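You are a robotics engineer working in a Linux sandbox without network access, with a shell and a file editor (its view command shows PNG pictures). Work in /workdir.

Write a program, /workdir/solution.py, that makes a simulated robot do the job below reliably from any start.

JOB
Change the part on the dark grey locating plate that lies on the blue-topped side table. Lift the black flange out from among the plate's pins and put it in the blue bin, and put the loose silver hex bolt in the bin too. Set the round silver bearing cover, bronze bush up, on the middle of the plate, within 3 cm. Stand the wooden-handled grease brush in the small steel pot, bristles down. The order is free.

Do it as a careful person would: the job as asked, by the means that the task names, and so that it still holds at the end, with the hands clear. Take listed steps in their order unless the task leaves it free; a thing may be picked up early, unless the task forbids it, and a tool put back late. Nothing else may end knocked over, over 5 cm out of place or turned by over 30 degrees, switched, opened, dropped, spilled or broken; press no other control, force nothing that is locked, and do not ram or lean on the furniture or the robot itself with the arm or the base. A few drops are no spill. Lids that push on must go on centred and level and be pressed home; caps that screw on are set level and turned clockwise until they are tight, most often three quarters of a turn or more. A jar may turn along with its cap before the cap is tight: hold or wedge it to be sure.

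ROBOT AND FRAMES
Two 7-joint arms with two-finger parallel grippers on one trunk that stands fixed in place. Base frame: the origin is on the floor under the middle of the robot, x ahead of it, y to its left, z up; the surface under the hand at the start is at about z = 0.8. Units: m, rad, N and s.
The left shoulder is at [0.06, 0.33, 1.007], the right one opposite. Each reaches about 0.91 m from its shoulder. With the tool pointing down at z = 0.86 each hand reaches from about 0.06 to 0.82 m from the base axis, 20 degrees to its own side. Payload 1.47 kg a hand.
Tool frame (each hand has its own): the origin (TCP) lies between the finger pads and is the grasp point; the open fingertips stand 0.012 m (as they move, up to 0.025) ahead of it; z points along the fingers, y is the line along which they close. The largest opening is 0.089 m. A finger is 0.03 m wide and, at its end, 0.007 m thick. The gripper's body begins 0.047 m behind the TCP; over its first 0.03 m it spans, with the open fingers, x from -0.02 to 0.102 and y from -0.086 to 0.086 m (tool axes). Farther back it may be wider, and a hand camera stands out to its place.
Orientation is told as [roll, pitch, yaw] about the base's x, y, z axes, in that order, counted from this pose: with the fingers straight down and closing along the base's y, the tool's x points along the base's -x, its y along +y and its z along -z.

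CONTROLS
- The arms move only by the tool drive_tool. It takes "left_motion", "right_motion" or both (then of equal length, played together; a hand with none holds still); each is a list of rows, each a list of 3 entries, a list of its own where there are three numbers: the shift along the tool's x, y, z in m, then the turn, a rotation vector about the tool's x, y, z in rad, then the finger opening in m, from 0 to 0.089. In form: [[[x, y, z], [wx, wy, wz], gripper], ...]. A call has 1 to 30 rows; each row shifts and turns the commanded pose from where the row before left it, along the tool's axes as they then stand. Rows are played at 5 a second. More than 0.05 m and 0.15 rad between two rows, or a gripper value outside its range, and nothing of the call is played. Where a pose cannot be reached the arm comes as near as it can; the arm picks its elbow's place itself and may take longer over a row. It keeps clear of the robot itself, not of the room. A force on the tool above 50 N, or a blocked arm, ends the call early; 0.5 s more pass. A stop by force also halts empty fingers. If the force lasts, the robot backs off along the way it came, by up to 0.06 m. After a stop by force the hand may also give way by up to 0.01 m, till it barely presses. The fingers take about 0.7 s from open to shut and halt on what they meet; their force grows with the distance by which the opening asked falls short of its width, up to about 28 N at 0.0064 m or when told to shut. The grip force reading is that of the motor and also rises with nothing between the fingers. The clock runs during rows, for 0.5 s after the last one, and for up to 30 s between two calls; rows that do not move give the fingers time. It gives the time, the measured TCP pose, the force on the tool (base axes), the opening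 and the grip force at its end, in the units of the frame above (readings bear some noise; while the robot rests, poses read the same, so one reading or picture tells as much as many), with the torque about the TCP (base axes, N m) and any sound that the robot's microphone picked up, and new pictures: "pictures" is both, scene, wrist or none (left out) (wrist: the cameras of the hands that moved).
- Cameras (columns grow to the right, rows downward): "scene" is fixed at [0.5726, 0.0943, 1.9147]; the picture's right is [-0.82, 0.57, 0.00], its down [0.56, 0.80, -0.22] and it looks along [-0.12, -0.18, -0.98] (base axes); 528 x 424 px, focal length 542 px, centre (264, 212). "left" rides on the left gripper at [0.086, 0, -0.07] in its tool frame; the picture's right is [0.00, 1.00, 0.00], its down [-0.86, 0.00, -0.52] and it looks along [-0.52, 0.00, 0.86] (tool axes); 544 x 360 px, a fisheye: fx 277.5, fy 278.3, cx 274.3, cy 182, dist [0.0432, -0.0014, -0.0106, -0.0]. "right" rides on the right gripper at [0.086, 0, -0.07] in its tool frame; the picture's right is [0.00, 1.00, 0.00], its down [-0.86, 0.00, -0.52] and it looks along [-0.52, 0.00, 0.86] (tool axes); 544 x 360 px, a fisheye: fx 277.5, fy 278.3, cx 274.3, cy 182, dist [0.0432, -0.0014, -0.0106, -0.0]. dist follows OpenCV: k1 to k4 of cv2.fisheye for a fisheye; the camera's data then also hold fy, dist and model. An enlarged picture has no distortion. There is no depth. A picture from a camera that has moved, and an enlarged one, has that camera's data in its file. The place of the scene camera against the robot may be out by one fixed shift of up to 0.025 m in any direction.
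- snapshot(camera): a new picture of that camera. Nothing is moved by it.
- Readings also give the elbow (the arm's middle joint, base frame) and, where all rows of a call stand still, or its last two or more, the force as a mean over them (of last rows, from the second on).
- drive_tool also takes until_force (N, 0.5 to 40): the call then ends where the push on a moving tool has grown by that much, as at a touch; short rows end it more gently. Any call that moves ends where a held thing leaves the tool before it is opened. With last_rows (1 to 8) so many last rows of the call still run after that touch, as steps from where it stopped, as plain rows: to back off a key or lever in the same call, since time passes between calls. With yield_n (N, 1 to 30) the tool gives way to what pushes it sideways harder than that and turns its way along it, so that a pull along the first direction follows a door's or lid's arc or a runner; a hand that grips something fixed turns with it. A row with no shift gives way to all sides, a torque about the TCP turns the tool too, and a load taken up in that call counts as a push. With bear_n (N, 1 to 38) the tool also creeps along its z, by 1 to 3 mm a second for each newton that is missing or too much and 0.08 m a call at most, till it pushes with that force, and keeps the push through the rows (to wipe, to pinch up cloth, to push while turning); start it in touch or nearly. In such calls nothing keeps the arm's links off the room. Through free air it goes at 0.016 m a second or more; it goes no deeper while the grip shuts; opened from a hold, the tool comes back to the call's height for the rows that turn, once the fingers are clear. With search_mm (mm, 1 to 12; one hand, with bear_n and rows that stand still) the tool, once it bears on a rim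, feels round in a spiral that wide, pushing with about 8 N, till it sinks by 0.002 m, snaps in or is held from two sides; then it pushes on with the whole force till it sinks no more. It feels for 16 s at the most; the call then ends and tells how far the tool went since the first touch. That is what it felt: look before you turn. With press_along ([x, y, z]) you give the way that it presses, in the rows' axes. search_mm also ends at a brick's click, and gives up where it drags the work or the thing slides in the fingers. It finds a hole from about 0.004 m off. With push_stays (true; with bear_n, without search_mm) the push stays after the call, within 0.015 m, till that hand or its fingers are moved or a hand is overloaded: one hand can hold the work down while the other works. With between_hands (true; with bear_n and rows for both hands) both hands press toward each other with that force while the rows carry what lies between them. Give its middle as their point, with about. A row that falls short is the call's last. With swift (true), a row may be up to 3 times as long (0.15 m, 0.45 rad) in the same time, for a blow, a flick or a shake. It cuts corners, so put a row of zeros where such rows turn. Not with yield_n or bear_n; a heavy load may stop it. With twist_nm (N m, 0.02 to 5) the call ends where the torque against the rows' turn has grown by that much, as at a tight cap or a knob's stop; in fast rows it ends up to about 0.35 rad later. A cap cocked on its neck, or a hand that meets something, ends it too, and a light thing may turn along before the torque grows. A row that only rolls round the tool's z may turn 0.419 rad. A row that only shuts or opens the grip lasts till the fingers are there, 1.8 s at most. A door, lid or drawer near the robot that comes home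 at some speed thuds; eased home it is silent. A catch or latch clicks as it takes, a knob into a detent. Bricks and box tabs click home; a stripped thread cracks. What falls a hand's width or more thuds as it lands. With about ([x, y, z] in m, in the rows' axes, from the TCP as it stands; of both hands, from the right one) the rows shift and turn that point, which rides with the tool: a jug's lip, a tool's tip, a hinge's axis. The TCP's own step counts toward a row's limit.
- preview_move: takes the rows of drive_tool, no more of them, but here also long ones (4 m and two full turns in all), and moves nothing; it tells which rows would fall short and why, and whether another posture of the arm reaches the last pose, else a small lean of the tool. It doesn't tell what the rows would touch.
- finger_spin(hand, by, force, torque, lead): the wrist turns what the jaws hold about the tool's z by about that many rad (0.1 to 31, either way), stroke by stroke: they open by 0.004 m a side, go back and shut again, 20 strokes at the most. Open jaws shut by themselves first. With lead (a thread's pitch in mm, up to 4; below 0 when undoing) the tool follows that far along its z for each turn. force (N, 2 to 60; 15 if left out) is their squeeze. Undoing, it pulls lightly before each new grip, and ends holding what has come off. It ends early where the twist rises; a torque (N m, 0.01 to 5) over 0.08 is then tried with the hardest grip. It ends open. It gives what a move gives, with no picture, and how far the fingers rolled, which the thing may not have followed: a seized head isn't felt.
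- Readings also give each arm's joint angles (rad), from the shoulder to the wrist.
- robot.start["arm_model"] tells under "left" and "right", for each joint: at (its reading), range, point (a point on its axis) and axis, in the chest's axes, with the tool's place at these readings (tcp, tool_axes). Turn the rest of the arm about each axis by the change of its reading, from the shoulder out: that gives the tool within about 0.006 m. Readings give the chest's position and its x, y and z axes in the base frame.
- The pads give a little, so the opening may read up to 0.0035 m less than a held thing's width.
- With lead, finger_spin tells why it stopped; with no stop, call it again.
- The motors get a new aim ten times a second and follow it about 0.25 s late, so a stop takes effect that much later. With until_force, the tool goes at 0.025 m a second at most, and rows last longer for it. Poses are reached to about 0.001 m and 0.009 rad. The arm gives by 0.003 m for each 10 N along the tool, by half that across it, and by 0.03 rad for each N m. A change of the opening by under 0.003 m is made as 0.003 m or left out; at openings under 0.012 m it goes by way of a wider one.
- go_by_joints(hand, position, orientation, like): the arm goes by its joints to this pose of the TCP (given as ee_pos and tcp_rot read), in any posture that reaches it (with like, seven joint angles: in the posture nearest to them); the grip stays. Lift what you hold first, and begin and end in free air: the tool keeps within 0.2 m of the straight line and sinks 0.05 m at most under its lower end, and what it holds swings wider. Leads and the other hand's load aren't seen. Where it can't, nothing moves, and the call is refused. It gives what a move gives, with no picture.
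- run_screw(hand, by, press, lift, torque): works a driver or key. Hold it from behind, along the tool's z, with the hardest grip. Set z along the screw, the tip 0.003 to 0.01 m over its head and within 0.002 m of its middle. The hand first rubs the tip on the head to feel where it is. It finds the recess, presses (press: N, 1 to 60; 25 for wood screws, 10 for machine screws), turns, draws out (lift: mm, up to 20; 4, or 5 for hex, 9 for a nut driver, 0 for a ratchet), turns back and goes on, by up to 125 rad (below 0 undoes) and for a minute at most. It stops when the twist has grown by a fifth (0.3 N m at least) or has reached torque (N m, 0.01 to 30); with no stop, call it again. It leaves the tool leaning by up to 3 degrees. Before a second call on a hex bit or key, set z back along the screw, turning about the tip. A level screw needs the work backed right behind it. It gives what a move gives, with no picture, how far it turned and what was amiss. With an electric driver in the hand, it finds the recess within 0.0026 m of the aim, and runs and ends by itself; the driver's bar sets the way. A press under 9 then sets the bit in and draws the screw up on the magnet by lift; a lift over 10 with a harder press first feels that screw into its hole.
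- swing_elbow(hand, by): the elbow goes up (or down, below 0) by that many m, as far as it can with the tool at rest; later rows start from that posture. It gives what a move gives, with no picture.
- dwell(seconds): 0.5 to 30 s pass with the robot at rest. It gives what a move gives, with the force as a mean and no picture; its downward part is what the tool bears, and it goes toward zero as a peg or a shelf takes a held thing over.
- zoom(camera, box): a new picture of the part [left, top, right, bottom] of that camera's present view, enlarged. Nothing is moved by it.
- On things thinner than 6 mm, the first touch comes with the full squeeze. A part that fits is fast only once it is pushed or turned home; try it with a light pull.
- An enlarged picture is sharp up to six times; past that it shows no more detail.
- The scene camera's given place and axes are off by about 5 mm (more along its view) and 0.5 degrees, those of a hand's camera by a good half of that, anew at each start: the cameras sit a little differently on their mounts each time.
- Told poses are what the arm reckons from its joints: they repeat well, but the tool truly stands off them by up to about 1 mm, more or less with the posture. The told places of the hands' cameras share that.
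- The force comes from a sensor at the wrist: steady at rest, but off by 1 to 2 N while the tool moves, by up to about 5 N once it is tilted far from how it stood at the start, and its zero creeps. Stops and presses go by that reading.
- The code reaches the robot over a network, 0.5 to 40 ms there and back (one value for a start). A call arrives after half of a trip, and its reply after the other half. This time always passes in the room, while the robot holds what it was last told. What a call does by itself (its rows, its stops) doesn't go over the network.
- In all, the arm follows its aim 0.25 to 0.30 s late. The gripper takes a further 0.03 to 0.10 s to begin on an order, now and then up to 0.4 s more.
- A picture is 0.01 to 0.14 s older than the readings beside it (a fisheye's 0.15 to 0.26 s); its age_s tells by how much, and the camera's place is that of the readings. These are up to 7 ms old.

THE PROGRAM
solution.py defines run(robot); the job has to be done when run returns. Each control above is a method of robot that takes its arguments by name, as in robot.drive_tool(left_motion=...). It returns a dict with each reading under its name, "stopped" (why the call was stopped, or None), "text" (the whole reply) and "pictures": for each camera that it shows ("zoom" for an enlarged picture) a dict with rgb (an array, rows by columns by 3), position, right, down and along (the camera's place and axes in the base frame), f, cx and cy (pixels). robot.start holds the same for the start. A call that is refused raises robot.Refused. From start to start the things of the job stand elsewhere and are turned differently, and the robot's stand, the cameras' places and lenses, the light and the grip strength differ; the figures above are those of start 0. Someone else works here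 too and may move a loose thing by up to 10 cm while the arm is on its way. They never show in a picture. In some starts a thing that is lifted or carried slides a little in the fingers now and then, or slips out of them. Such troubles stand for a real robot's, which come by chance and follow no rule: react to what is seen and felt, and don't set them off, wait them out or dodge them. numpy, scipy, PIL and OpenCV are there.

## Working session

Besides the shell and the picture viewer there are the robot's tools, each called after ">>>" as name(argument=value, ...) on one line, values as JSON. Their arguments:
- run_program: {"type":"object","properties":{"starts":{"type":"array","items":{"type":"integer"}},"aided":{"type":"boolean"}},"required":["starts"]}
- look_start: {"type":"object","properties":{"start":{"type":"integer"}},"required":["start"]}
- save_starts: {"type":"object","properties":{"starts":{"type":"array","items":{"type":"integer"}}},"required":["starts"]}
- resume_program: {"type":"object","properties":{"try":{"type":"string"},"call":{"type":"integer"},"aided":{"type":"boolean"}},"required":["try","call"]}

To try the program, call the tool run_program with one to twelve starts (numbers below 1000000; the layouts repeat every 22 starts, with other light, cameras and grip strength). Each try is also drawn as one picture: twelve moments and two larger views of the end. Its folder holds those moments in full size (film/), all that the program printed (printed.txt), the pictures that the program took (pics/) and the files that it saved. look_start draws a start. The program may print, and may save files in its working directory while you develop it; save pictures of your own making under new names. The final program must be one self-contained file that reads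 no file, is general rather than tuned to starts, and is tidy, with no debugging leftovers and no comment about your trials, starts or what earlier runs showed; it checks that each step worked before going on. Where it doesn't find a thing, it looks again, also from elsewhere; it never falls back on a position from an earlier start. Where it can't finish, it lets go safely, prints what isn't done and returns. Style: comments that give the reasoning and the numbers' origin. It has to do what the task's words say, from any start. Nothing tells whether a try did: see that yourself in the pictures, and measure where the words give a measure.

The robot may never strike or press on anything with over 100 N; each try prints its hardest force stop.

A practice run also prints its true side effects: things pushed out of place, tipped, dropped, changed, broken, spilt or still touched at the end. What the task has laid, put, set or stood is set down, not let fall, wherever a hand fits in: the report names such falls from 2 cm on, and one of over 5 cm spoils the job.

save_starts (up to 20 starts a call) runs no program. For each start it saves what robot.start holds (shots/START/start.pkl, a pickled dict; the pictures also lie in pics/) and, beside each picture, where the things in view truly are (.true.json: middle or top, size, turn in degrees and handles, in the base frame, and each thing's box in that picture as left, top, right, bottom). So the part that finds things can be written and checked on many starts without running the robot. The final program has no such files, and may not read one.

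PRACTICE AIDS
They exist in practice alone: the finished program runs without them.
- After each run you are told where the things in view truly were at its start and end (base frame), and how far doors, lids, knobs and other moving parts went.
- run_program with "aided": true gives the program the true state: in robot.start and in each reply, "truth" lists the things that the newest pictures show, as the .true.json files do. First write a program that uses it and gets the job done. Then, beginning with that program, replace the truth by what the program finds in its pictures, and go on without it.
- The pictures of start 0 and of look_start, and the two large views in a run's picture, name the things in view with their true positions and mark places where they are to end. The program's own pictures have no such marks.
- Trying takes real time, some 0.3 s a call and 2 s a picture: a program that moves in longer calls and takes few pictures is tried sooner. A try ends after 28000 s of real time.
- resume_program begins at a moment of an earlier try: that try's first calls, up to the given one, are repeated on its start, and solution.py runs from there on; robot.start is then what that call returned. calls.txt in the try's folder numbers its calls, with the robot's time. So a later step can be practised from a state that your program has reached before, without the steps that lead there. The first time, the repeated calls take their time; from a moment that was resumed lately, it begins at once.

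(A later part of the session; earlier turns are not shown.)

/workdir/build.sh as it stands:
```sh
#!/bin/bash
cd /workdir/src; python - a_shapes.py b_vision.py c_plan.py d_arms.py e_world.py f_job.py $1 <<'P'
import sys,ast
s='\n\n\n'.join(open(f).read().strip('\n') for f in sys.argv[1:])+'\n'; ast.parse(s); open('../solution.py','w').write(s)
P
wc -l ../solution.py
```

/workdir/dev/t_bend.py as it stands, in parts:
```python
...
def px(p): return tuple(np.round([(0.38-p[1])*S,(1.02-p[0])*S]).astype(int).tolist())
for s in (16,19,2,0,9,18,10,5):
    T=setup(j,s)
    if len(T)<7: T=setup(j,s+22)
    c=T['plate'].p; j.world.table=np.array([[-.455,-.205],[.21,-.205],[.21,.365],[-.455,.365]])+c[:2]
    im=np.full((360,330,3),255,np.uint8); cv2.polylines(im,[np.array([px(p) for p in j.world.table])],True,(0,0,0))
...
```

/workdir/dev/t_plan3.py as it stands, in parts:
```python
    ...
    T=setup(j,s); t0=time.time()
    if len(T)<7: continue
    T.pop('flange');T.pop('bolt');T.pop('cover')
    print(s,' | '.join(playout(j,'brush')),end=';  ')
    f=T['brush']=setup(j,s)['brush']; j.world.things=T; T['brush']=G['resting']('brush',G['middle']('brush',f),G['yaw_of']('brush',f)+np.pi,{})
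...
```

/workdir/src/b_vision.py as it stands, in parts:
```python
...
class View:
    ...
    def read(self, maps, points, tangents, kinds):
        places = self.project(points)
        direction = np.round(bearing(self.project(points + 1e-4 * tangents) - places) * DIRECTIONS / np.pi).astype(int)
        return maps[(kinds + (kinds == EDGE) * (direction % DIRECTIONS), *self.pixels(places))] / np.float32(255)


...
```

```bash
cd /workdir && cat src/b_vision.py
```

```text
# ---------------------------------------------------------------------------
# Seeing. Each thing has marks: places on or beside it where a picture should show an edge
# or a colour. Its pose is the one whose marks, projected into the picture, fit best.
# ---------------------------------------------------------------------------

BLUE, GREY, WARM, DARK, EDGE = range(5)     # kinds of mark
WORK_MIDDLE, WORK_REACH = np.array([0.6, 0, TABLE_Z]), 0.45     # the square ahead that the arms can work in
DIRECTIONS = 8                              # edges are told apart by direction in this many steps
STEEP = np.sin(np.radians(35))              # seen flatter than this, a thing has the room behind it, not the table

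Marks = namedtuple('Marks', 'points tangents kinds weights')
# fit is about 0.1 by chance and 1 for a perfect match; seen is the share of the marks in view.
Match = namedtuple('Match', 'frame fit seen')


def ramp(x, zero, one):
    return np.clip((x - zero) / (one - zero), 0, 1)


def log_colours(picture, floor=8):
    """In logarithms, light and colour cast are mere offsets. The floor calms the grain in the dark."""
    return np.log(cv2.GaussianBlur(picture['rgb'].astype(np.float32), (0, 0), 0.7) + floor)


def table_colour(picture):
    """The table top's colour as this camera renders it."""
    view = View(picture, 0)
    ahead = block((0.3, -0.2, TABLE_Z), (0.9, 0.25, TABLE_Z), 0.005)
    logs = log_colours(picture)[view.pixels(view.project(ahead[view.shows(ahead)]))]
    logs = logs[logs[:, 1] > np.log(60)]
    blueness = logs[:, 2] - logs[:, 0]
    # Straight ahead of the robot, about a third is greyer than the top (plate, arms) and a seventh is bluer (bin).
    guess = np.percentile(blueness, 57)
    for _ in range(3):
        top = np.abs(blueness - guess) < 0.06
        guess = np.median(blueness[top])
    return np.median(logs[top], axis=0)


class View:
    """A picture, with a map for each kind of mark that tells from 0 to 255 how well a pixel suits it."""

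    def __init__(self, picture, table, robot_parts=(), error=STILL):
        self.picture = picture
        axes = np.array([picture[key] for key in ('right', 'down', 'along')]).T
        self.camera = Frame(np.array(picture['position']), axes) @ error
        logs = log_colours(picture) - table
        # Against the table top the bin is 0.2 to 0.8 bluer; steel is 0.2 less blue, wood and bronze 0.55 or more.
        blueness = logs[..., 2] - logs[..., 0]
        # A glare on steel, burnt out to white, has lost the colour cast and must not pass for wood.
        warm = ramp(blueness, -0.36, -0.48) * ramp(picture['rgb'][..., 2].astype(np.float32), 240, 215)
        colours = [ramp(blueness, 0.1, 0.25), ramp(blueness, -0.06, -0.15) - warm, warm, ramp(logs[..., 1], -0.2, -0.9)]
        self.maps = [(255 * m).astype(np.uint8) for m in colours + self._edges()]
        self.covered = np.pad(np.zeros(np.subtract(blueness.shape, 4), np.uint8), 2, constant_values=1)
        self.cover(robot_parts)

    def cover(self, parts):
        """Mark what these convex parts hide."""
        self.softened = {}
        for part in parts:
            ahead = part[(part - self.camera.p) @ self.camera.axis > 0.005]
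            if len(ahead):
                outline = cv2.convexHull(self.project(ahead).astype(np.int32))
                cv2.fillConvexPoly(self.covered, outline, 1)
                cv2.polylines(self.covered, [outline], True, 1, 5)

    def _edges(self):
        logs = log_colours(self.picture, 25)
        dx, dy = cv2.Sobel(logs, -1, 1, 0), cv2.Sobel(logs, -1, 0, 1)
        # With doubled angles an edge counts alike whichever of its sides is the brighter one.
        doubled, power = ((dy - 1j * dx) ** 2).sum(2), (dx ** 2 + dy ** 2).sum(2) + 1e-9
        strength = np.sqrt(power)
        # Any edge well above the grain comes near 1 along its crest.
        crest = strength / (cv2.dilate(strength, np.ones((5, 5))) + 3 * np.median(strength))
        return [crest * np.clip((doubled * np.complex64(np.exp(-2j * np.pi * k / DIRECTIONS))).real / power, 0, 1) ** 2
                for k in range(DIRECTIONS)]

    def project(self, points):
        lens = self.picture
        x, y, z = np.moveaxis((points - self.camera.p) @ self.camera.R, -1, 0)
        if lens.get('model') == 'fisheye':
            aside = np.hypot(x, y) + 1e-9
            angle = np.minimum(np.arctan2(aside, z), 1.5)
            scale = angle * np.polyval([*lens['dist'][::-1], 1], angle ** 2) / aside
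        else:
            scale = 1 / np.maximum(z, 1e-3)
        return np.stack([lens['cx'] + lens['f'] * scale * x, lens['cy'] + lens.get('fy', lens['f']) * scale * y], -1)

    def soften(self, slack, place):
        """The maps, widened so that a mark near this place still scores when it is off by slack."""
        n = int(round(min(12, slack * self.picture['f'] / np.linalg.norm(place - self.camera.p))))
        if n not in self.softened:
            disc = cv2.getStructuringElement(cv2.MORPH_ELLIPSE, (2 * n + 1, 2 * n + 1))
            maps = np.array([cv2.GaussianBlur(cv2.dilate(m, disc) if kind >= EDGE else m, (0, 0), 0.4 + 0.5 * n)
                             for kind, m in enumerate(self.maps)])
            # What the robot hides, or lies outside the picture, speaks neither for nor against a pose.
            maps[:EDGE, self.covered > 0], maps[EDGE:, self.covered > 0] = 128, 50
            self.softened[n] = maps
        return self.softened[n]

    def pixels(self, places):
        rows, columns = self.covered.shape
        return np.clip(places[..., 1], 0, rows - 1).astype(int), np.clip(places[..., 0], 0, columns - 1).astype(int)

    def shows(self, points):
        return self.covered[self.pixels(self.project(points))] == 0

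    def read(self, maps, points, tangents, kinds):
        places = self.project(points)
        direction = np.round(bearing(self.project(points + 1e-4 * tangents) - places) * DIRECTIONS / np.pi).astype(int)
        return maps[(kinds + (kinds == EDGE) * (direction % DIRECTIONS), *self.pixels(places))] / np.float32(255)


def ring(radius, z, x=0.0, y=0.0):
    angles = np.linspace(0, 2 * np.pi, 32, endpoint=False)
    return radius * level(angles) + [x, y, z], level(angles + np.pi / 2)


def lines(*paths, step=0.005):
    """Points and tangents along paths of straight pieces."""
    pieces = [spaced(a, b, step) for path in paths for a, b in zip(path, path[1:])]
    return np.vstack([(p[1:] + p[:-1]) / 2 for p in pieces]), np.vstack([unit(p[1:] - p[:-1]) for p in pieces])


def rectangle(half, grow, z):
    x, y = np.add(half, grow)
    return lines([(x, y, z), (-x, y, z), (-x, -y, z), (x, -y, z), (x, y, z)], step=0.015)


def flanks(profile, eye, angle=np.pi / 2):
    """Two lines along a round thing, this far round from the side that faces the eye."""
    return lines(*[[r * level(bearing(eye) + side) + z * UP for r, z in profile] for side in (angle, -angle)])


def plate_marks():
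    """A grey rectangle with three dark pins."""
    groups = [(EDGE, 4, rectangle(PLATE_HALF, 0, PLATE_TOP)),
              (GREY, 2, rectangle(PLATE_HALF, -0.01, PLATE_TOP)), (GREY, -2, rectangle(PLATE_HALF, 0.012, 0.007))]
    for x, y in PINS:
        groups += [(EDGE, 0.5, ring(0.025, 0.034, x, y)),
                   (DARK, 1, ring(0.016, 0.0445, x, y)), (DARK, -1, ring(0.036, 0.034, x, y))]
    return groups


def bin_marks():
    """A blue box. From straight above, only the ledge and the side walls' front ends tell front from back."""
    (x, y), top, lip = BIN_HALF, BIN_TOP, BIN_LIP

    def rim(grow):
        side = np.array([(-x - grow, y + grow, lip), (-x - grow, y + grow, top), (x + grow, y + grow, top)])
        return lines([*side, *(side[::-1] * [1, -1, 1]), side[0]], step=0.01)

    def front_ends(*path):
        return lines(*[[(a - x, side * (y - b), top) for a, b in path] for side in (1, -1)], step=0.002)

    ledge = lines([(x - BIN_LEDGE, side * (y - BIN_LEDGE), top - BIN_LEDGE) for side in (1, -1)])
    return [(EDGE, 5, rim(0)), (EDGE, 1, ledge), (EDGE, 1, front_ends((0, 0.002), (0, BIN_LEDGE))),
            (EDGE, 2, rectangle(BIN_FOOT, 0, 0)), (EDGE, 1, rectangle(BIN_FOOT, -0.002, BIN_FLOOR)),
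            (BLUE, 3, rim(-0.003)), (BLUE, 1, front_ends((0.002, 0.003), (0.002, 0.009))), (BLUE, -3, rim(0.008)),
            (BLUE, 1, rectangle(BIN_FOOT, -0.015, BIN_FLOOR)), (BLUE, -3, rectangle(BIN_FOOT, 0.012, 0))]


def bolt_marks(eye):
    """The bolt lies with its x up and its tip 3 mm down. It looks grey only where it mirrors the room: on the
    head's top, on the next face if seen from aside, and on the shank in a band half way round toward the eye."""
    def band(path, step):
        path = np.array(path) @ turn('z', bearing(eye) / 2).T
        return lines(path - np.outer(path[:, 2] / 0.048, [0.003, 0, 0]), step=step)

    def faces(path, step):
        angles = (0, np.copysign(np.pi / 3, bearing(eye))) if abs(bearing(eye)) > np.pi / 6 else (0,)
        return lines(*[np.array(path) @ turn('z', angle).T for angle in angles], step=step)

    head = [(0.008, y, z) for y, z in ((-0.0046, 0.008), (-0.0046, 0), (0.0046, 0), (0.0046, 0.008))]
    shank = [(0.003, y, z) for y, z in ((-0.004, 0.01), (-0.004, 0.048), (0.004, 0.048), (0.004, 0.01))]
    around = [(0.005, y, z) for y, z in ((0.009, 0.012), (0.009, 0.054), (-0.009, 0.054), (-0.009, 0.012))]
    behind = [(0.005, y, z) for y, z in ((0.013, 0.008), (0.008, -0.007), (-0.008, -0.007), (-0.013, 0.008))]
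    return [(EDGE, 2, faces(head, 0.002)), (EDGE, 3, band(shank, 0.003)),
            (GREY, 1.5, faces([(0.008, -0.004, 0.004), (0.008, 0.004, 0.004)], 0.001)),
            (GREY, 3, band([(0.005, 0, 0.01), (0.005, 0, 0.047)], 0.002)),
            (GREY, -3, band(around, 0.003)), (GREY, -2, lines(behind, step=0.003))]


def mark_groups(name, eye):
    """(kind, weight, points and tangents) in the thing's frame. The plainer a feature shows, the more it weighs.
    Each colour also has marks of opposite weight where it must not be, so that a bare surface scores nothing."""
    if name == 'plate':
        return plate_marks()
    if name == 'bin':
        return bin_marks()
    if name == 'bolt':
        return bolt_marks(eye)
    if name == 'flange':                    # a dark bore in a bright hub, which unlike the cover's is not bronze
        return [(EDGE, 2, ring(0.0125, 0.065)), (EDGE, 2, ring(0.02, 0.065)), (EDGE, 3, ring(0.056, 0.012)),
                (DARK, 2, ring(0.008, 0.065)), (DARK, -2, ring(0.016, 0.065)), (WARM, -3, ring(0.014, 0.065))]
    if name == 'cover':                     # with the bronze bush up
        return [(EDGE, 3, ring(0.042, 0.008)), (EDGE, 1.5, ring(0.0155, 0.044)), (EDGE, 1.5, ring(0.0105, 0.044)),
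                (WARM, 3, ring(0.013, 0.044)), (WARM, -3, ring(0.034, 0.008))]
    profile = PROFILE[name]
    if name == 'pot':
        # Its outside mirrors the table, which leaves the rim and, from above, the grey inside to go by.
        rim, sides = [(EDGE, 3, ring(0.0255, 0.08)), (EDGE, 3, ring(0.0228, 0.08))], flanks(profile[1:3], eye)
        if unit(eye - 0.08 * UP)[2] < STEEP:
            return rim + [(EDGE, 6, sides)]
        return rim + [(EDGE, 1, sides), (GREY, 2, ring(0.019, 0.08)), (GREY, -2, ring(0.032, 0.08))]
    # On the brush, the steel ferrule between warm bristles and warm handle tells which end is which.
    bristles, ferrule, handle = [flanks(part, eye, 0.4) for part in (profile[1:3], profile[2:4], profile[3:6])]
    around = flanks([(0, -0.008), (0.018, 0), (0.015, 0.165), (0, 0.173)], eye)
    return [(EDGE, 3, flanks(profile[1:-1], eye)), *[(EDGE, 1, ring(r, z)) for r, z in profile[1:4]],
            (WARM, 1.5, bristles), (WARM, -1.5, ferrule), (WARM, 3, handle), (WARM, -3, around)]


def inside(name, points, grow):
    """Which points, in the thing's frame, lie within it once it is grown by that much."""
    x, y, z = np.moveaxis(points, -1, 0)

    def within(profile, radius):
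        radii, heights = np.array(profile).T
        widest = np.maximum if grow > 0 else np.minimum
        return radius < widest(*[np.interp(z + dz, heights, radii, -1, -1) for dz in (grow, -grow)]) + grow

    if name in PROFILE:
        return within(PROFILE[name], np.hypot(x, y))
    half = PLATE_HALF if name == 'plate' else BIN_HALF
    out = np.maximum(np.abs(x) - half[0], np.abs(y) - half[1])
    if name == 'plate':
        nearest_pin = np.min([np.hypot(x - px, y - py) for px, py in PINS], axis=0)
        return (out < grow) & (z < PLATE_TOP - 0.001) | within(PIN_PROFILE, nearest_pin)
    out = out + (BIN_HALF[0] - BIN_FOOT[0]) * (1 - z / BIN_TOP)
    top = np.where((x < 0) & (np.abs(y) < half[1] - BIN_LEDGE - grow), BIN_LIP, BIN_TOP)
    return (out < grow) & (out > -BIN_WALL - abs(grow)) & (z < top + grow)


def in_the_way(name, points, eye, grow, stretch=(0.003, 0.25)):
    """Whether the thing lies on this stretch of the line from each point to the eye, all in its frame."""
    steps = np.arange(*stretch, 0.003)[:, None, None]
    return inside(name, points + steps * unit(eye - points), grow).any(0)


def hidden_by(others, points, eye):
    hidden = np.zeros(len(points), bool)
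    for name, frame in others.items():
        hidden |= in_the_way(name, frame.inverse().apply(points), frame.inverse().apply(eye), 0.003)
    return hidden


def gather(groups):
    return Marks(*map(np.concatenate, zip(*[
        (points, tangents, np.full(len(points), kind), np.full(len(points), weight / len(points)))
        for kind, weight, (points, tangents) in groups])))


def marks_of(name, eye):
    """The marks that the thing itself leaves in sight of the eye, weighted so that a perfect match scores 1."""
    marks = gather(mark_groups(name, eye))
    # A mark beside the thing is also of no use with the thing behind it.
    beside = ~inside(name, marks.points, 0.002) & (marks.weights < 0)
    keep = ~(beside & in_the_way(name, marks.points, eye, 0.001, (-0.15, 0)))
    if name != 'bolt':                      # whose marks all face the eye
        keep &= ~in_the_way(name, marks.points, eye, -0.0007)
    marks = Marks(*[field[keep] for field in marks])
    return marks._replace(weights=marks.weights / max(marks.weights.clip(0).sum(), 1e-9))


def resting(name, place, yaw, things):
    """The thing as it stands or lies at this place on the table, on the plate or in the bin."""
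    place = np.array([place[0], place[1], ground_at(things, place)])
    if name in LYING:
        foot = place + LYING[name] * UP - PROFILE[name][-1][1] / 2 * level(yaw)
        return Frame(foot, turn('z', yaw + np.pi) @ turn('y', -np.pi / 2))
    return Frame(place, turn('z', yaw))


def sweep(view, name, centre, reach, others):
    """The likeliest resting poses on a grid round the centre, by the marks that show from above."""
    step = {'plate': 0.008, 'bin': 0.006, 'brush': 0.004}.get(name, 0.002)      # about a fortieth of its length
    turns = 1 if name not in LEVER else 36 if name == 'bolt' else 72            # each moves its ends by two steps
    model = resting(name, (0, 0), 0.0, {})
    marks = marks_of(name, model.inverse().apply([0, 0, 100]))
    points, tangents = model.apply(marks.points) - TABLE_Z * UP, marks.tangents @ model.R.T
    n, pad = int(reach / step), int(np.hypot(*points[:, :2].T).max() / step) + 1
    grid = np.moveaxis(np.mgrid[-n - pad:n + pad + 1, -n - pad:n + pad + 1], 0, -1) * step + centre[:2]
    grid = np.dstack([grid, ground_at(supports(name, others), grid)])
    maps = view.soften(0.8 * step, grid[n + pad, n + pad])

    # With the picture redrawn from above at a mark's height, moving the thing is a mere shift.
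    @lru_cache(None)
    def from_above(height, kind, direction):
        return view.read(maps, grid + height * step * UP, level(direction * np.pi / DIRECTIONS), kind)

    best, best_yaw = np.full((2 * n + 1,) * 2, -1, np.float32), np.zeros((2 * n + 1,) * 2)
    for yaw in np.linspace(0, 2 * np.pi, turns, endpoint=False):
        cells = np.round(points @ turn('z', yaw).T / step).astype(int) + [pad, pad, 0]
        directions = np.round((bearing(tangents) + yaw) * DIRECTIONS / np.pi) % DIRECTIONS * (marks.kinds == EDGE)
        score = sum(np.float32(weight) * from_above(height, kind, direction)[i:i + 2 * n + 1, j:j + 2 * n + 1]
                    for (i, j, height), kind, direction, weight in zip(cells, marks.kinds, directions, marks.weights))
        best_yaw[score > best] = yaw
        best = np.maximum(best, score)
    peaks = np.argwhere(best == cv2.dilate(best, np.ones((9, 9))))
    peaks = peaks[np.argsort(-best[tuple(peaks.T)])[:150]]
    places = grid[tuple((peaks + pad).T)]
    clear = ~hidden_by(others, places + points[:, 2].max() * UP, view.camera.p)
    return [(place, best_yaw[i, j]) for place, (i, j) in zip(places[clear], peaks[clear])]


def align(view, marks, pivot, shifts, turns):
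    """The small motion that makes the marks fit best, and their score then. shifts and turns (about
    the pivot) are vectors that say in which ways, and by about how much, they may be off. Each round
    tries a cloud of motions and draws the next cloud round the best fifth, on ever sharper maps."""
    moves = np.array([[*shift, 0, 0, 0] for shift in shifts] + [[0, 0, 0, *spin] for spin in turns])

    def scores(amounts, slack):
        twists = amounts @ moves
        spins = Rotation.from_rotvec(-twists[:, 3:]).as_matrix()
        points = (marks.points - pivot) @ spins + pivot + twists[:, None, :3]
        return view.read(view.soften(slack, pivot), points, marks.tangents @ spins, marks.kinds) @ marks.weights

    mean, spread, random = np.zeros(len(moves)), np.eye(len(moves)), np.random.default_rng(0)
    for slack in np.geomspace(np.linalg.norm(shifts[0]) / 2, 0.0003, 4 + len(moves)):
        amounts = random.multivariate_normal(mean, spread, 40 * len(moves))
        # A slight pull toward the first guess settles what the picture leaves open.
        order = np.argsort(0.002 * (amounts ** 2).sum(1) - scores(amounts, slack))
        best = amounts[order[:len(order) // 5]]
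        mean, spread = best.mean(0), (best - mean).T @ (best - mean) / len(best) + 0.05 * spread
    twist = mean @ moves
    spin = Rotation.from_rotvec(twist[3:]).as_matrix()
    return Frame(pivot + twist[:3] - spin @ pivot, spin), float(scores(mean[None], 0.0008)[0])


def refine(view, name, frame, shifts, turns, others):
    """The best match near a pose, by those marks that nothing hides."""
    marks = marks_of(name, frame.inverse().apply(view.camera.p))
    marks = marks._replace(points=frame.apply(marks.points), tangents=marks.tangents @ frame.R.T)
    clear = ~hidden_by(others, marks.points, view.camera.p) & view.shows(marks.points)
    marks = Marks(*[field[clear] for field in marks])
    for colour in range(EDGE):              # with part of the marks hidden, a plain surface must still score nothing
        wanted, unwanted = [(marks.kinds == colour) & (sign * marks.weights > 0) for sign in (1, -1)]
        marks.weights[wanted] *= min(1, -marks.weights[unwanted].sum() / (marks.weights[wanted].sum() + 1e-9))
    seen = marks.weights.clip(0).sum()
    if seen < 0.1:
        return Match(frame, 0.0, seen)
    motion, score = align(view, marks, middle(name, frame), shifts, turns)
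    return Match(motion @ frame, score / seen, seen)


def refine_resting(view, name, frame, others, off=0.004):
    """The best match among poses that slide and turn on the ground."""
    slides = off * np.eye(3)[:2]
    match = refine(view, name, frame, slides, [off / LEVER[name] * UP] if name in LEVER else [], others)
    sight = unit(view.camera.p - middle(name, frame))
    if name not in ('flange', 'cover') or match.seen < 0.7 or sight[2] < STEEP:
        return match
    # After a fall these two may lean on something. The picture leaves their distance open; the ground settles it.
    leaning = refine(view, name, match.frame, 0.006 * np.eye(3), 0.15 * np.eye(3)[:2], others)
    if leaning.fit < match.fit + 0.06:
        return match
    rim = leaning.frame.apply(ring(*PROFILE[name][1])[0])
    lift = (ground_at(others, rim) - rim[:, 2]).max()
    return leaning._replace(frame=Frame(leaning.frame.p + lift * sight / sight[2], leaning.frame.R))


def search(view, name, centre, reach, others):
    """The best match within reach of the centre."""
    ends = (0, np.pi) if name in ('bin', 'bolt') else (0,)          # from above, their two ends look much alike
    matches = [refine_resting(view, name, resting(name, place, yaw + end, supports(name, others)), others)
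               for place, yaw in sweep(view, name, centre, reach, others)[:5] for end in ends]
    if not matches:
        return Match(None, 0.0, 0.0)
    best = max(matches, key=lambda match: match.fit * np.sqrt(match.seen))
    return refine_resting(view, name, best.frame, others, 0.002)


def camera_error(view, outline, guess, about):
    """The motion, in the camera's own frame, from its told place to its true one. It is found
    from where an outline shows whose place is known; guess is about where it seems to be moved."""
    motion = guess
    for off in (0.005, 0.002, 0.001):
        marks = gather([(EDGE, 1, (motion.apply(outline[0]), outline[1]))])
        shifts = off * view.camera.R.T * [[1], [1], [2]]            # the task says: more along its view
        motion = align(view, marks, marks.points.mean(0), shifts, [0.005 * about])[0] @ motion
    return view.camera.inverse() @ motion.inverse() @ view.camera


def finger_outline(tool):
    """The edges of the fully open fingers that their camera sees against the room."""
    pad = [(-0.014, 0.0448, -0.023), (-0.014, 0.0448, 0.01), (0.012, 0.0448, 0.01)]
    back = [(0.013, 0.0474, 0.0118), (0.013, 0.0537, 0.0118), (0.013, 0.0547, -0.026)]
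    link = [(0.013, 0.063, -0.039), (0.013, 0.0706, -0.047)]
    paths = [tool.apply(np.multiply(path, [1, side, 1])) for path in (pad, back, link) for side in (1, -1)]
    return lines(*paths, step=0.001)


def edges_of(things, eye):
    """The edges that these things show to the eye, as points and tangents."""
    points, tangents = [], []
    for name, frame in things.items():
        marks = marks_of(name, frame.inverse().apply(eye))
        points.append(frame.apply(marks.points[marks.kinds == EDGE]))
        tangents.append(marks.tangents[marks.kinds == EDGE] @ frame.R.T)
    return np.vstack(points), np.vstack(tangents)


def table_outline(view):
    """The convex outline of the largest patch of the table's colour at the table's height."""
    grid = np.moveaxis(np.mgrid[0.1:1.2:0.004, -0.6:0.6:0.004], 0, -1)
    points = np.dstack([grid, np.full(grid.shape[:2], TABLE_Z)])
    maps = view.soften(0.002, WORK_MIDDLE)
    blue, grey, warm, dark = [view.read(maps, points, UP, kind) for kind in (BLUE, GREY, WARM, DARK)]
    bare = (blue + grey + warm < 0.5) & (dark < 0.4)
    bare = cv2.morphologyEx(bare.astype(np.uint8), cv2.MORPH_OPEN, np.ones((5, 5)))
    _, labels, sizes, _ = cv2.connectedComponentsWithStats(bare)
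    return cv2.convexHull(grid[labels == 1 + np.argmax(sizes[1:, cv2.CC_STAT_AREA])].astype(np.float32))[:, 0]
```

```bash
cd /workdir/dev && python - <<'P'
s=open('t_bend.py').read()
s=s.replace("for s in (16,19,2,0,9,18,10,5):","for s in (16,19,2,0,9,18,10,5,1,3,4,6):\n    if len(ims)==8: break")
s=s.replace("    c=T['plate'].p;","    if len(T)<7: continue\n    print(s)\n    c=T['plate'].p;")
open('t_bend.py','w').write(s)
P
time python t_bend.py
```

```text
16
19
2
0
9
18
5
1
real	0m49.405s
user	0m55.268s
sys	0m1.585s
```

View /workdir/view/g.png

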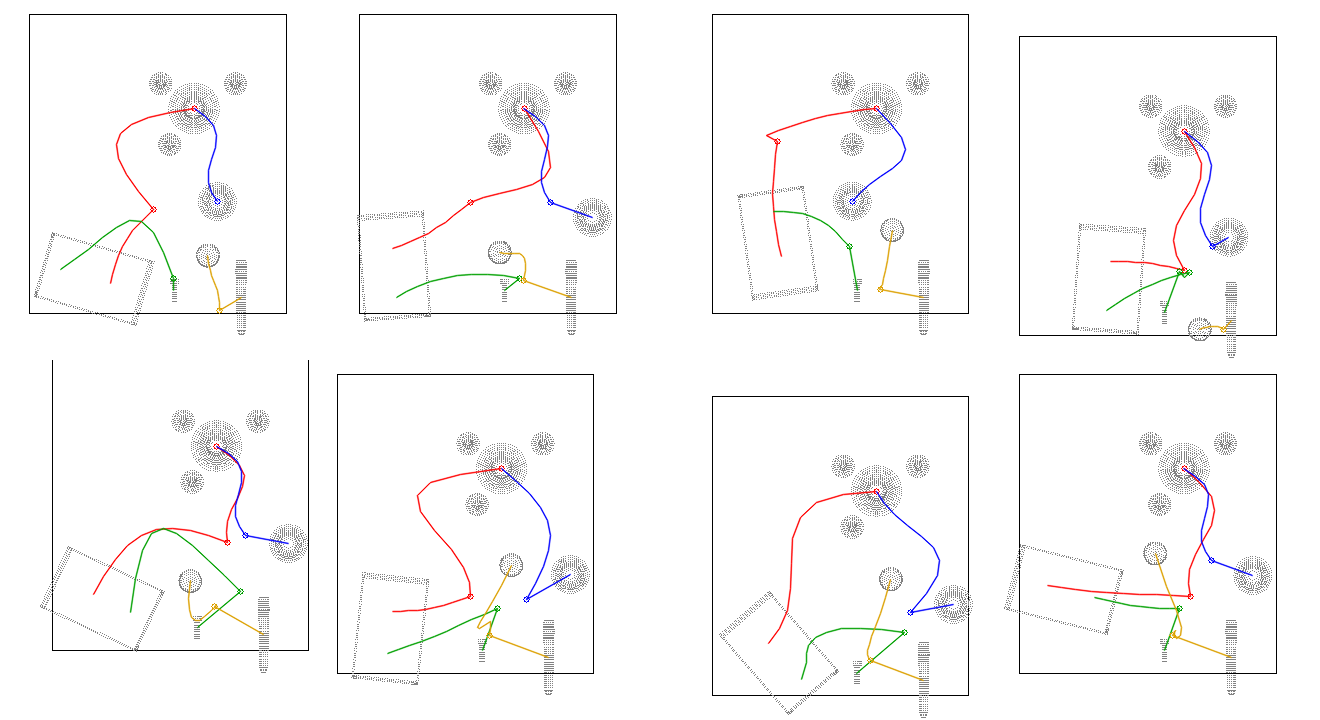

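```bash
cd /workdir && ./build.sh z_spy.py
```

```text
1588 ../solution.py
```

>>> run_program(starts=[126,129,132,135,136,137,138,139,140,141,142,143], aided=true)

```text
start 126: the program ran to its end; ended at 354 s after 209 calls; force stops 0; side effects: none; picture: runs/015_start126/film.png
truly, at the start (base frame, m): dark drive flange middle [0.78, -0.05, 0.846], turned -90.0 degrees; parts bin middle [0.401, 0.172, 0.862], turned 164.0 degrees; hex bolt middle [0.376, -0.007, 0.807], turned -90.0 degrees; bearing cover middle [0.573, -0.102, 0.815], turned 31.0 degrees; dark locating plate middle [0.78, -0.05, 0.846], turned -90.0 degrees; grease brush middle [0.36, -0.155, 0.811], turned -90.0 degrees; brush pot top [0.453, -0.081, 0.804], turned -82.0 degrees; brush pot middle [0.453, -0.081, 0.84], turned -82.0 degrees; bronze bush of cover one middle [0.573, -0.102, 0.834], slid to 0.0 (shut 0.0, open 0.014)
truly, at the end (base frame, m): dark drive flange middle [0.392, 0.135, 0.836], turned -45.0 degrees; parts bin middle [0.401, 0.172, 0.862], turned 164.0 degrees; hex bolt middle [0.424, 0.247, 0.811], turned -12.0 degrees; bearing cover middle [0.781, -0.05, 0.829], turned 54.0 degrees; dark locating plate middle [0.78, -0.05, 0.846], turned -90.0 degrees; grease brush middle [0.453, -0.081, 0.886], turned -57.0 degrees; brush pot top [0.453, -0.081, 0.804], turned -82.0 degrees
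truly, parts that move: bronze bush of cover one slides from 0 (shut) to 14 (open) mm: 0 at the start, 0 to 0 on the way, 0 at the end
Setback: stopped in row 7 (right hand): the held thing left the tool
Setback: stopped in row 9 (right hand): the held thing left the tool

start 129: the program ran to its end; ended at 440 s after 260 calls; force stops 0; side effects: none; picture: runs/015_start129/film.png
truly, at the start (base frame, m): dark drive flange middle [0.78, -0.05, 0.846], turned -90.0 degrees; parts bin middle [0.43, 0.239, 0.862], turned -86.0 degrees; hex bolt middle [0.376, -0.007, 0.807], turned -90.0 degrees; bearing cover middle [0.538, -0.202, 0.815], turned 128.0 degrees; dark locating plate middle [0.78, -0.05, 0.846], turned -90.0 degrees; grease brush middle [0.36, -0.155, 0.811], turned -90.0 degrees; brush pot top [0.46, 0.004, 0.804], turned 78.0 degrees; brush pot middle [0.46, 0.004, 0.84], turned 78.0 degrees; bronze bush of cover one middle [0.538, -0.202, 0.834], slid to 0.0 (shut 0.0, open 0.014)
truly, at the end (base frame, m): dark drive flange middle [0.469, 0.241, 0.836], turned 54.0 degrees; parts bin middle [0.43, 0.239, 0.862], turned -86.0 degrees; hex bolt middle [0.362, 0.234, 0.811], turned -108.0 degrees; bearing cover middle [0.782, -0.05, 0.829], turned -175.0 degrees; dark locating plate middle [0.78, -0.05, 0.846], turned -90.0 degrees; grease brush middle [0.46, 0.003, 0.886], turned -15.0 degrees; brush pot top [0.46, 0.004, 0.804], turned 78.0 degrees
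truly, parts that move: bronze bush of cover one slides from 0 (shut) to 14 (open) mm: 0 at the start, 0 to 0 on the way, 0 at the end
Setback: stopped in row 7 (right hand): the held thing left the tool
Setback: stopped in row 6 (right hand): the held thing left the tool
Setback: stopped in row 9 (right hand): the held thing left the tool
Setback: the cover slipped out of the fingers
Setback: stopped in row 6 (left hand): the held thing left the tool

start 132: the program ran to its end; ended at 331 s after 199 calls; force stops 0; side effects: none; picture: runs/015_start132/film.png
truly, at the start (base frame, m): dark drive flange middle [0.73, -0.05, 0.846], turned -90.0 degrees; parts bin middle [0.401, 0.117, 0.862], turned -94.0 degrees; hex bolt middle [0.326, -0.007, 0.807], turned -90.0 degrees; bearing cover middle [0.494, -0.15, 0.815], turned 99.0 degrees; dark locating plate middle [0.73, -0.05, 0.846], turned -90.0 degrees; grease brush middle [0.31, -0.155, 0.811], turned -90.0 degrees; brush pot top [0.289, -0.085, 0.804], turned 129.0 degrees; brush pot middle [0.289, -0.085, 0.84], turned 129.0 degrees; bronze bush of cover one middle [0.494, -0.15, 0.834], slid to 0.0 (shut 0.0, open 0.014)
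truly, at the end (base frame, m): dark drive flange middle [0.439, 0.117, 0.836], turned -79.0 degrees; parts bin middle [0.401, 0.117, 0.862], turned -94.0 degrees; hex bolt middle [0.324, 0.122, 0.811], turned 78.0 degrees; bearing cover middle [0.73, -0.051, 0.829], turned 89.0 degrees; dark locating plate middle [0.73, -0.05, 0.846], turned -90.0 degrees; grease brush middle [0.287, -0.085, 0.886], turned -79.0 degrees; brush pot top [0.289, -0.085, 0.804], turned 129.0 degrees
truly, parts that move: bronze bush of cover one slides from 0 (shut) to 14 (open) mm: 0 at the start, 0 to 0 on the way, 0 at the end
Setback: the fingers closed to 0.017 m instead of 0.010 m

start 135: the program ran to its end; ended at 295 s after 175 calls; force stops 0; side effects: none; picture: runs/015_start135/film.png
truly, at the start (base frame, m): dark drive flange middle [0.78, -0.05, 0.846], turned -90.0 degrees; parts bin middle [0.45, 0.208, 0.862], turned 153.0 degrees; hex bolt middle [0.376, -0.007, 0.807], turned -90.0 degrees; bearing cover middle [0.585, -0.181, 0.815], turned -57.0 degrees; dark locating plate middle [0.78, -0.05, 0.846], turned -90.0 degrees; grease brush middle [0.36, -0.155, 0.811], turned -90.0 degrees; brush pot top [0.541, -0.055, 0.804], turned 85.0 degrees; brush pot middle [0.541, -0.055, 0.84], turned 85.0 degrees
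truly, at the end (base frame, m): dark drive flange middle [0.445, 0.187, 0.836], turned -5.0 degrees; parts bin middle [0.45, 0.208, 0.862], turned 153.0 degrees; hex bolt middle [0.488, 0.277, 0.811], turned -42.0 degrees; bearing cover middle [0.781, -0.049, 0.829], turned -27.0 degrees; dark locating plate middle [0.78, -0.05, 0.846], turned -90.0 degrees; grease brush middle [0.543, -0.053, 0.886], turned -32.0 degrees; brush pot top [0.541, -0.055, 0.804], turned 85.0 degrees
truly, parts that move: bronze bush of cover one slides from 0 (shut) to 14 (open) mm: 0 at the start, 0 to 0 on the way, 0 at the end

start 136: the program ran to its end; ended at 293 s after 174 calls; force stops 0; side effects: none; picture: runs/015_start136/film.png
truly, at the start (base frame, m): dark drive flange middle [0.78, -0.05, 0.846], turned -90.0 degrees; parts bin middle [0.535, 0.235, 0.862], turned 107.0 degrees; hex bolt middle [0.376, -0.007, 0.807], turned -90.0 degrees; bearing cover middle [0.579, -0.149, 0.815], turned -46.0 degrees; dark locating plate middle [0.78, -0.05, 0.846], turned -90.0 degrees; grease brush middle [0.36, -0.155, 0.811], turned -90.0 degrees; brush pot top [0.577, -0.005, 0.804], turned -145.0 degrees; bronze bush of cover one middle [0.579, -0.149, 0.834], slid to 0.0 (shut 0.0, open 0.014); brush pot middle [0.577, -0.005, 0.84], turned -145.0 degrees
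truly, at the end (base frame, m): dark drive flange middle [0.507, 0.219, 0.836], turned -45.0 degrees; parts bin middle [0.535, 0.235, 0.862], turned 107.0 degrees; hex bolt middle [0.609, 0.256, 0.811], turned -82.0 degrees; bearing cover middle [0.779, -0.05, 0.829], turned -16.0 degrees; dark locating plate middle [0.78, -0.05, 0.846], turned -90.0 degrees; grease brush middle [0.575, -0.01, 0.886], turned 138.0 degrees; brush pot top [0.577, -0.005, 0.804], turned -145.0 degrees
truly, parts that move: bronze bush of cover one slides from 0 (shut) to 14 (open) mm: 0 at the start, 0 to 0 on the way, 0 at the end

start 137: the program ran to its end; ended at 508 s after 340 calls; force stops 0; side effects: cover tipped; cover was dropped, not set down; bearing cover was let fall 9 cm into its place; picture: runs/015_start137/film.png
truly, at the start (base frame, m): dark drive flange middle [0.73, -0.1, 0.846], turned -90.0 degrees; parts bin middle [0.37, 0.117, 0.862], turned -49.0 degrees; hex bolt middle [0.326, -0.057, 0.807], turned -90.0 degrees; bearing cover middle [0.478, -0.271, 0.815], turned 113.0 degrees; dark locating plate middle [0.73, -0.1, 0.846], turned -90.0 degrees; grease brush middle [0.31, -0.205, 0.811], turned -90.0 degrees; brush pot top [0.534, -0.132, 0.804], turned -141.0 degrees; bronze bush of cover one middle [0.478, -0.271, 0.834], slid to 0.0 (shut 0.0, open 0.014); brush pot middle [0.534, -0.132, 0.84], turned -141.0 degrees
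truly, at the end (base frame, m): dark drive flange middle [0.395, 0.133, 0.836], turned -15.0 degrees; parts bin middle [0.37, 0.117, 0.862], turned -49.0 degrees; hex bolt middle [0.321, 0.073, 0.811], turned -52.0 degrees; bearing cover middle [0.468, 0.055, 0.83], turned -120.0 degrees; dark locating plate middle [0.73, -0.1, 0.846], turned -90.0 degrees; grease brush middle [0.534, -0.131, 0.886], turned 11.0 degrees; brush pot top [0.534, -0.132, 0.804], turned -141.0 degrees
truly, parts that move: bronze bush of cover one slides from 0 (shut) to 14 (open) mm: 0 at the start, 0 to 0 on the way, -0 at the end
Setback: stopped in row 7 (right hand): the held thing left the tool
Setback: the cover is not where it was
Setback: the cover is not where it was
Setback: the cover is not where it was
Setback: the cover is not where it was
Setback: the cover does not stay where it was seen
Setback: the fingers closed to 0.000 m instead of 0.052 m
Setback: the cover is not where it was
Not done: the cover was not seen in its place (plate).

start 138: the program ran to its end; ended at 241 s after 148 calls; force stops 0; side effects: none; picture: runs/015_start138/film.png
truly, at the start (base frame, m): dark drive flange middle [0.73, -0.1, 0.846], turned -90.0 degrees; parts bin middle [0.473, 0.211, 0.862], turned 95.0 degrees; hex bolt middle [0.326, -0.057, 0.807], turned -90.0 degrees; bearing cover middle [0.483, -0.172, 0.815], turned -148.0 degrees; dark locating plate middle [0.73, -0.1, 0.846], turned -90.0 degrees; grease brush middle [0.31, -0.205, 0.811], turned -90.0 degrees; brush pot top [0.508, -0.053, 0.804], turned -19.0 degrees; bronze bush of cover one middle [0.483, -0.172, 0.834], slid to 0.0 (shut 0.0, open 0.014); brush pot middle [0.508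, -0.053, 0.84], turned -19.0 degrees
truly, at the end (base frame, m): dark drive flange middle [0.441, 0.21, 0.836], turned -55.0 degrees; parts bin middle [0.473, 0.211, 0.862], turned 95.0 degrees; hex bolt middle [0.542, 0.216, 0.811], turned -92.0 degrees; bearing cover middle [0.73, -0.101, 0.829], turned -146.0 degrees; dark locating plate middle [0.73, -0.1, 0.846], turned -90.0 degrees; grease brush middle [0.507, -0.055, 0.886], turned 130.0 degrees; brush pot top [0.508, -0.053, 0.804], turned -19.0 degrees
truly, parts that move: bronze bush of cover one slides from 0 (shut) to 14 (open) mm: 0 at the start, 0 to 0 on the way, 0 at the end

start 139: the program ran to its end; ended at 251 s after 156 calls; force stops 0; side effects: none; picture: runs/015_start139/film.png
truly, at the start (base frame, m): dark drive flange middle [0.73, -0.1, 0.846], turned -90.0 degrees; parts bin middle [0.452, 0.16, 0.862], turned -34.0 degrees; hex bolt middle [0.326, -0.057, 0.807], turned -90.0 degrees; bearing cover middle [0.506, -0.226, 0.815], turned 87.0 degrees; dark locating plate middle [0.73, -0.1, 0.846], turned -90.0 degrees; grease brush middle [0.31, -0.205, 0.811], turned -90.0 degrees; brush pot top [0.464, -0.099, 0.804], turned 111.0 degrees; brush pot middle [0.464, -0.099, 0.84], turned 111.0 degrees; bronze bush of cover one middle [0.506, -0.226, 0.834], slid to 0.0 (shut 0.0, open 0.014)
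truly, at the end (base frame, m): dark drive flange middle [0.478, 0.19, 0.836], turned -89.0 degrees; parts bin middle [0.452, 0.16, 0.862], turned -34.0 degrees; hex bolt middle [0.417, 0.112, 0.811], turned -22.0 degrees; bearing cover middle [0.73, -0.098, 0.829], turned 97.0 degrees; dark locating plate middle [0.73, -0.1, 0.846], turned -90.0 degrees; grease brush middle [0.463, -0.096, 0.886], turned 99.0 degrees; brush pot top [0.464, -0.099, 0.804], turned 111.0 degrees
truly, parts that move: bronze bush of cover one slides from 0 (shut) to 14 (open) mm: 0 at the start, 0 to 0 on the way, 0 at the end

start 140: the program ran to its end; ended at 286 s after 173 calls; force stops 0; side effects: none; picture: runs/015_start140/film.png
truly, at the start (base frame, m): dark drive flange middle [0.78, -0.05, 0.846], turned -90.0 degrees; parts bin middle [0.488, 0.222, 0.862], turned 108.0 degrees; hex bolt middle [0.376, -0.007, 0.807], turned -90.0 degrees; bearing cover middle [0.572, -0.213, 0.815], turned 104.0 degrees; dark locating plate middle [0.78, -0.05, 0.846], turned -90.0 degrees; grease brush middle [0.36, -0.155, 0.811], turned -90.0 degrees; brush pot top [0.567, -0.033, 0.804], turned -143.0 degrees; bronze bush of cover one middle [0.572, -0.213, 0.834], slid to 0.0 (shut 0.0, open 0.014); brush pot middle [0.567, -0.033, 0.84], turned -143.0 degrees
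truly, at the end (base frame, m): dark drive flange middle [0.459, 0.213, 0.836], turned -45.0 degrees; parts bin middle [0.488, 0.222, 0.862], turned 108.0 degrees; hex bolt middle [0.555, 0.243, 0.811], turned -72.0 degrees; bearing cover middle [0.781, -0.047, 0.829], turned 143.0 degrees; dark locating plate middle [0.78, -0.05, 0.846], turned -90.0 degrees; grease brush middle [0.567, -0.032, 0.886], turned -32.0 degrees; brush pot top [0.567, -0.033, 0.804], turned -143.0 degrees
truly, parts that move: bronze bush of cover one slides from 0 (shut) to 14 (open) mm: 0 at the start, 0 to 0 on the way, 0 at the end

start 141: the program ran to its end; ended at 301 s after 176 calls; force stops 0; side effects: none; picture: runs/015_start141/film.png
truly, at the start (base frame, m): dark drive flange middle [0.83, -0.1, 0.846], turned -90.0 degrees; parts bin middle [0.49, 0.154, 0.862], turned -25.0 degrees; hex bolt middle [0.426, -0.057, 0.807], turned -90.0 degrees; bearing cover middle [0.613, -0.26, 0.815], turned 12.0 degrees; dark locating plate middle [0.83, -0.1, 0.846], turned -90.0 degrees; grease brush middle [0.41, -0.205, 0.811], turned -90.0 degrees; brush pot top [0.53, -0.042, 0.804], turned 139.0 degrees
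truly, at the end (base frame, m): dark drive flange middle [0.508, 0.189, 0.836], turned -94.0 degrees; parts bin middle [0.49, 0.154, 0.862], turned -25.0 degrees; hex bolt middle [0.461, 0.093, 0.811], turned 148.0 degrees; bearing cover middle [0.829, -0.099, 0.829], turned 43.0 degrees; dark locating plate middle [0.83, -0.1, 0.846], turned -90.0 degrees; grease brush middle [0.528, -0.042, 0.886], turned 128.0 degrees; brush pot top [0.53, -0.042, 0.804], turned 139.0 degrees
truly, parts that move: bronze bush of cover one slides from 0 (shut) to 14 (open) mm: 0 at the start, 0 to 0 on the way, 0 at the end

start 142: the program ran to its end; ended at 286 s after 178 calls; force stops 0; side effects: none; picture: runs/015_start142/film.png
truly, at the start (base frame, m): dark drive flange middle [0.78, -0.05, 0.846], turned -90.0 degrees; parts bin middle [0.504, 0.163, 0.862], turned 160.0 degrees; hex bolt middle [0.376, -0.007, 0.807], turned -90.0 degrees; bearing cover middle [0.589, -0.158, 0.815], turned 110.0 degrees; dark locating plate middle [0.78, -0.05, 0.846], turned -90.0 degrees; grease brush middle [0.36, -0.155, 0.811], turned -90.0 degrees; brush pot top [0.665, 0.155, 0.804], turned -89.0 degrees; bronze bush of cover one middle [0.589, -0.158, 0.834], slid to 0.0 (shut 0.0, open 0.014)
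truly, at the end (base frame, m): dark drive flange middle [0.493, 0.135, 0.836], turned -115.0 degrees; parts bin middle [0.504, 0.163, 0.862], turned 160.0 degrees; hex bolt middle [0.528, 0.228, 0.811], turned -32.0 degrees; bearing cover middle [0.781, -0.05, 0.829], turned 140.0 degrees; dark locating plate middle [0.78, -0.05, 0.846], turned -90.0 degrees; grease brush middle [0.664, 0.156, 0.886], turned 159.0 degrees; brush pot top [0.665, 0.155, 0.804], turned -89.0 degrees
truly, parts that move: bronze bush of cover one slides from 0 (shut) to 14 (open) mm: 0 at the start, 0 to 0 on the way, 0 at the end

start 143: the program ran to its end; ended at 353 s after 207 calls; force stops 0; side effects: none; picture: runs/015_start143/film.png
truly, at the start (base frame, m): dark drive flange middle [0.78, -0.05, 0.846], turned -90.0 degrees; parts bin middle [0.5, 0.167, 0.862], turned -138.0 degrees; hex bolt middle [0.376, -0.007, 0.807], turned -90.0 degrees; bearing cover middle [0.403, -0.234, 0.815], turned 103.0 degrees; dark locating plate middle [0.78, -0.05, 0.846], turned -90.0 degrees; grease brush middle [0.36, -0.155, 0.811], turned -90.0 degrees; brush pot top [0.606, -0.195, 0.804], turned 30.0 degrees; bronze bush of cover one middle [0.403, -0.234, 0.834], slid to 0.0 (shut 0.0, open 0.014); brush pot middle [0.606, -0.195, 0.84], turned 30.0 degrees
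truly, at the end (base frame, m): dark drive flange middle [0.464, 0.1, 0.836], turned -25.0 degrees; parts bin middle [0.45, 0.117, 0.862], turned -138.0 degrees; hex bolt middle [0.396, 0.174, 0.811], turned 50.0 degrees; bearing cover middle [0.78, -0.051, 0.829], turned 50.0 degrees; dark locating plate middle [0.78, -0.05, 0.846], turned -90.0 degrees; grease brush middle [0.606, -0.197, 0.886], turned -9.0 degrees; brush pot top [0.606, -0.195, 0.804], turned 30.0 degrees
truly, parts that move: bronze bush of cover one slides from 0 (shut) to 14 (open) mm: 0 at the start, 0 to 0 on the way, 0 at the end
Setback: stopped in row 7 (left hand): the held thing left the tool
Setback: stopped in row 6 (right hand): the held thing left the tool
```

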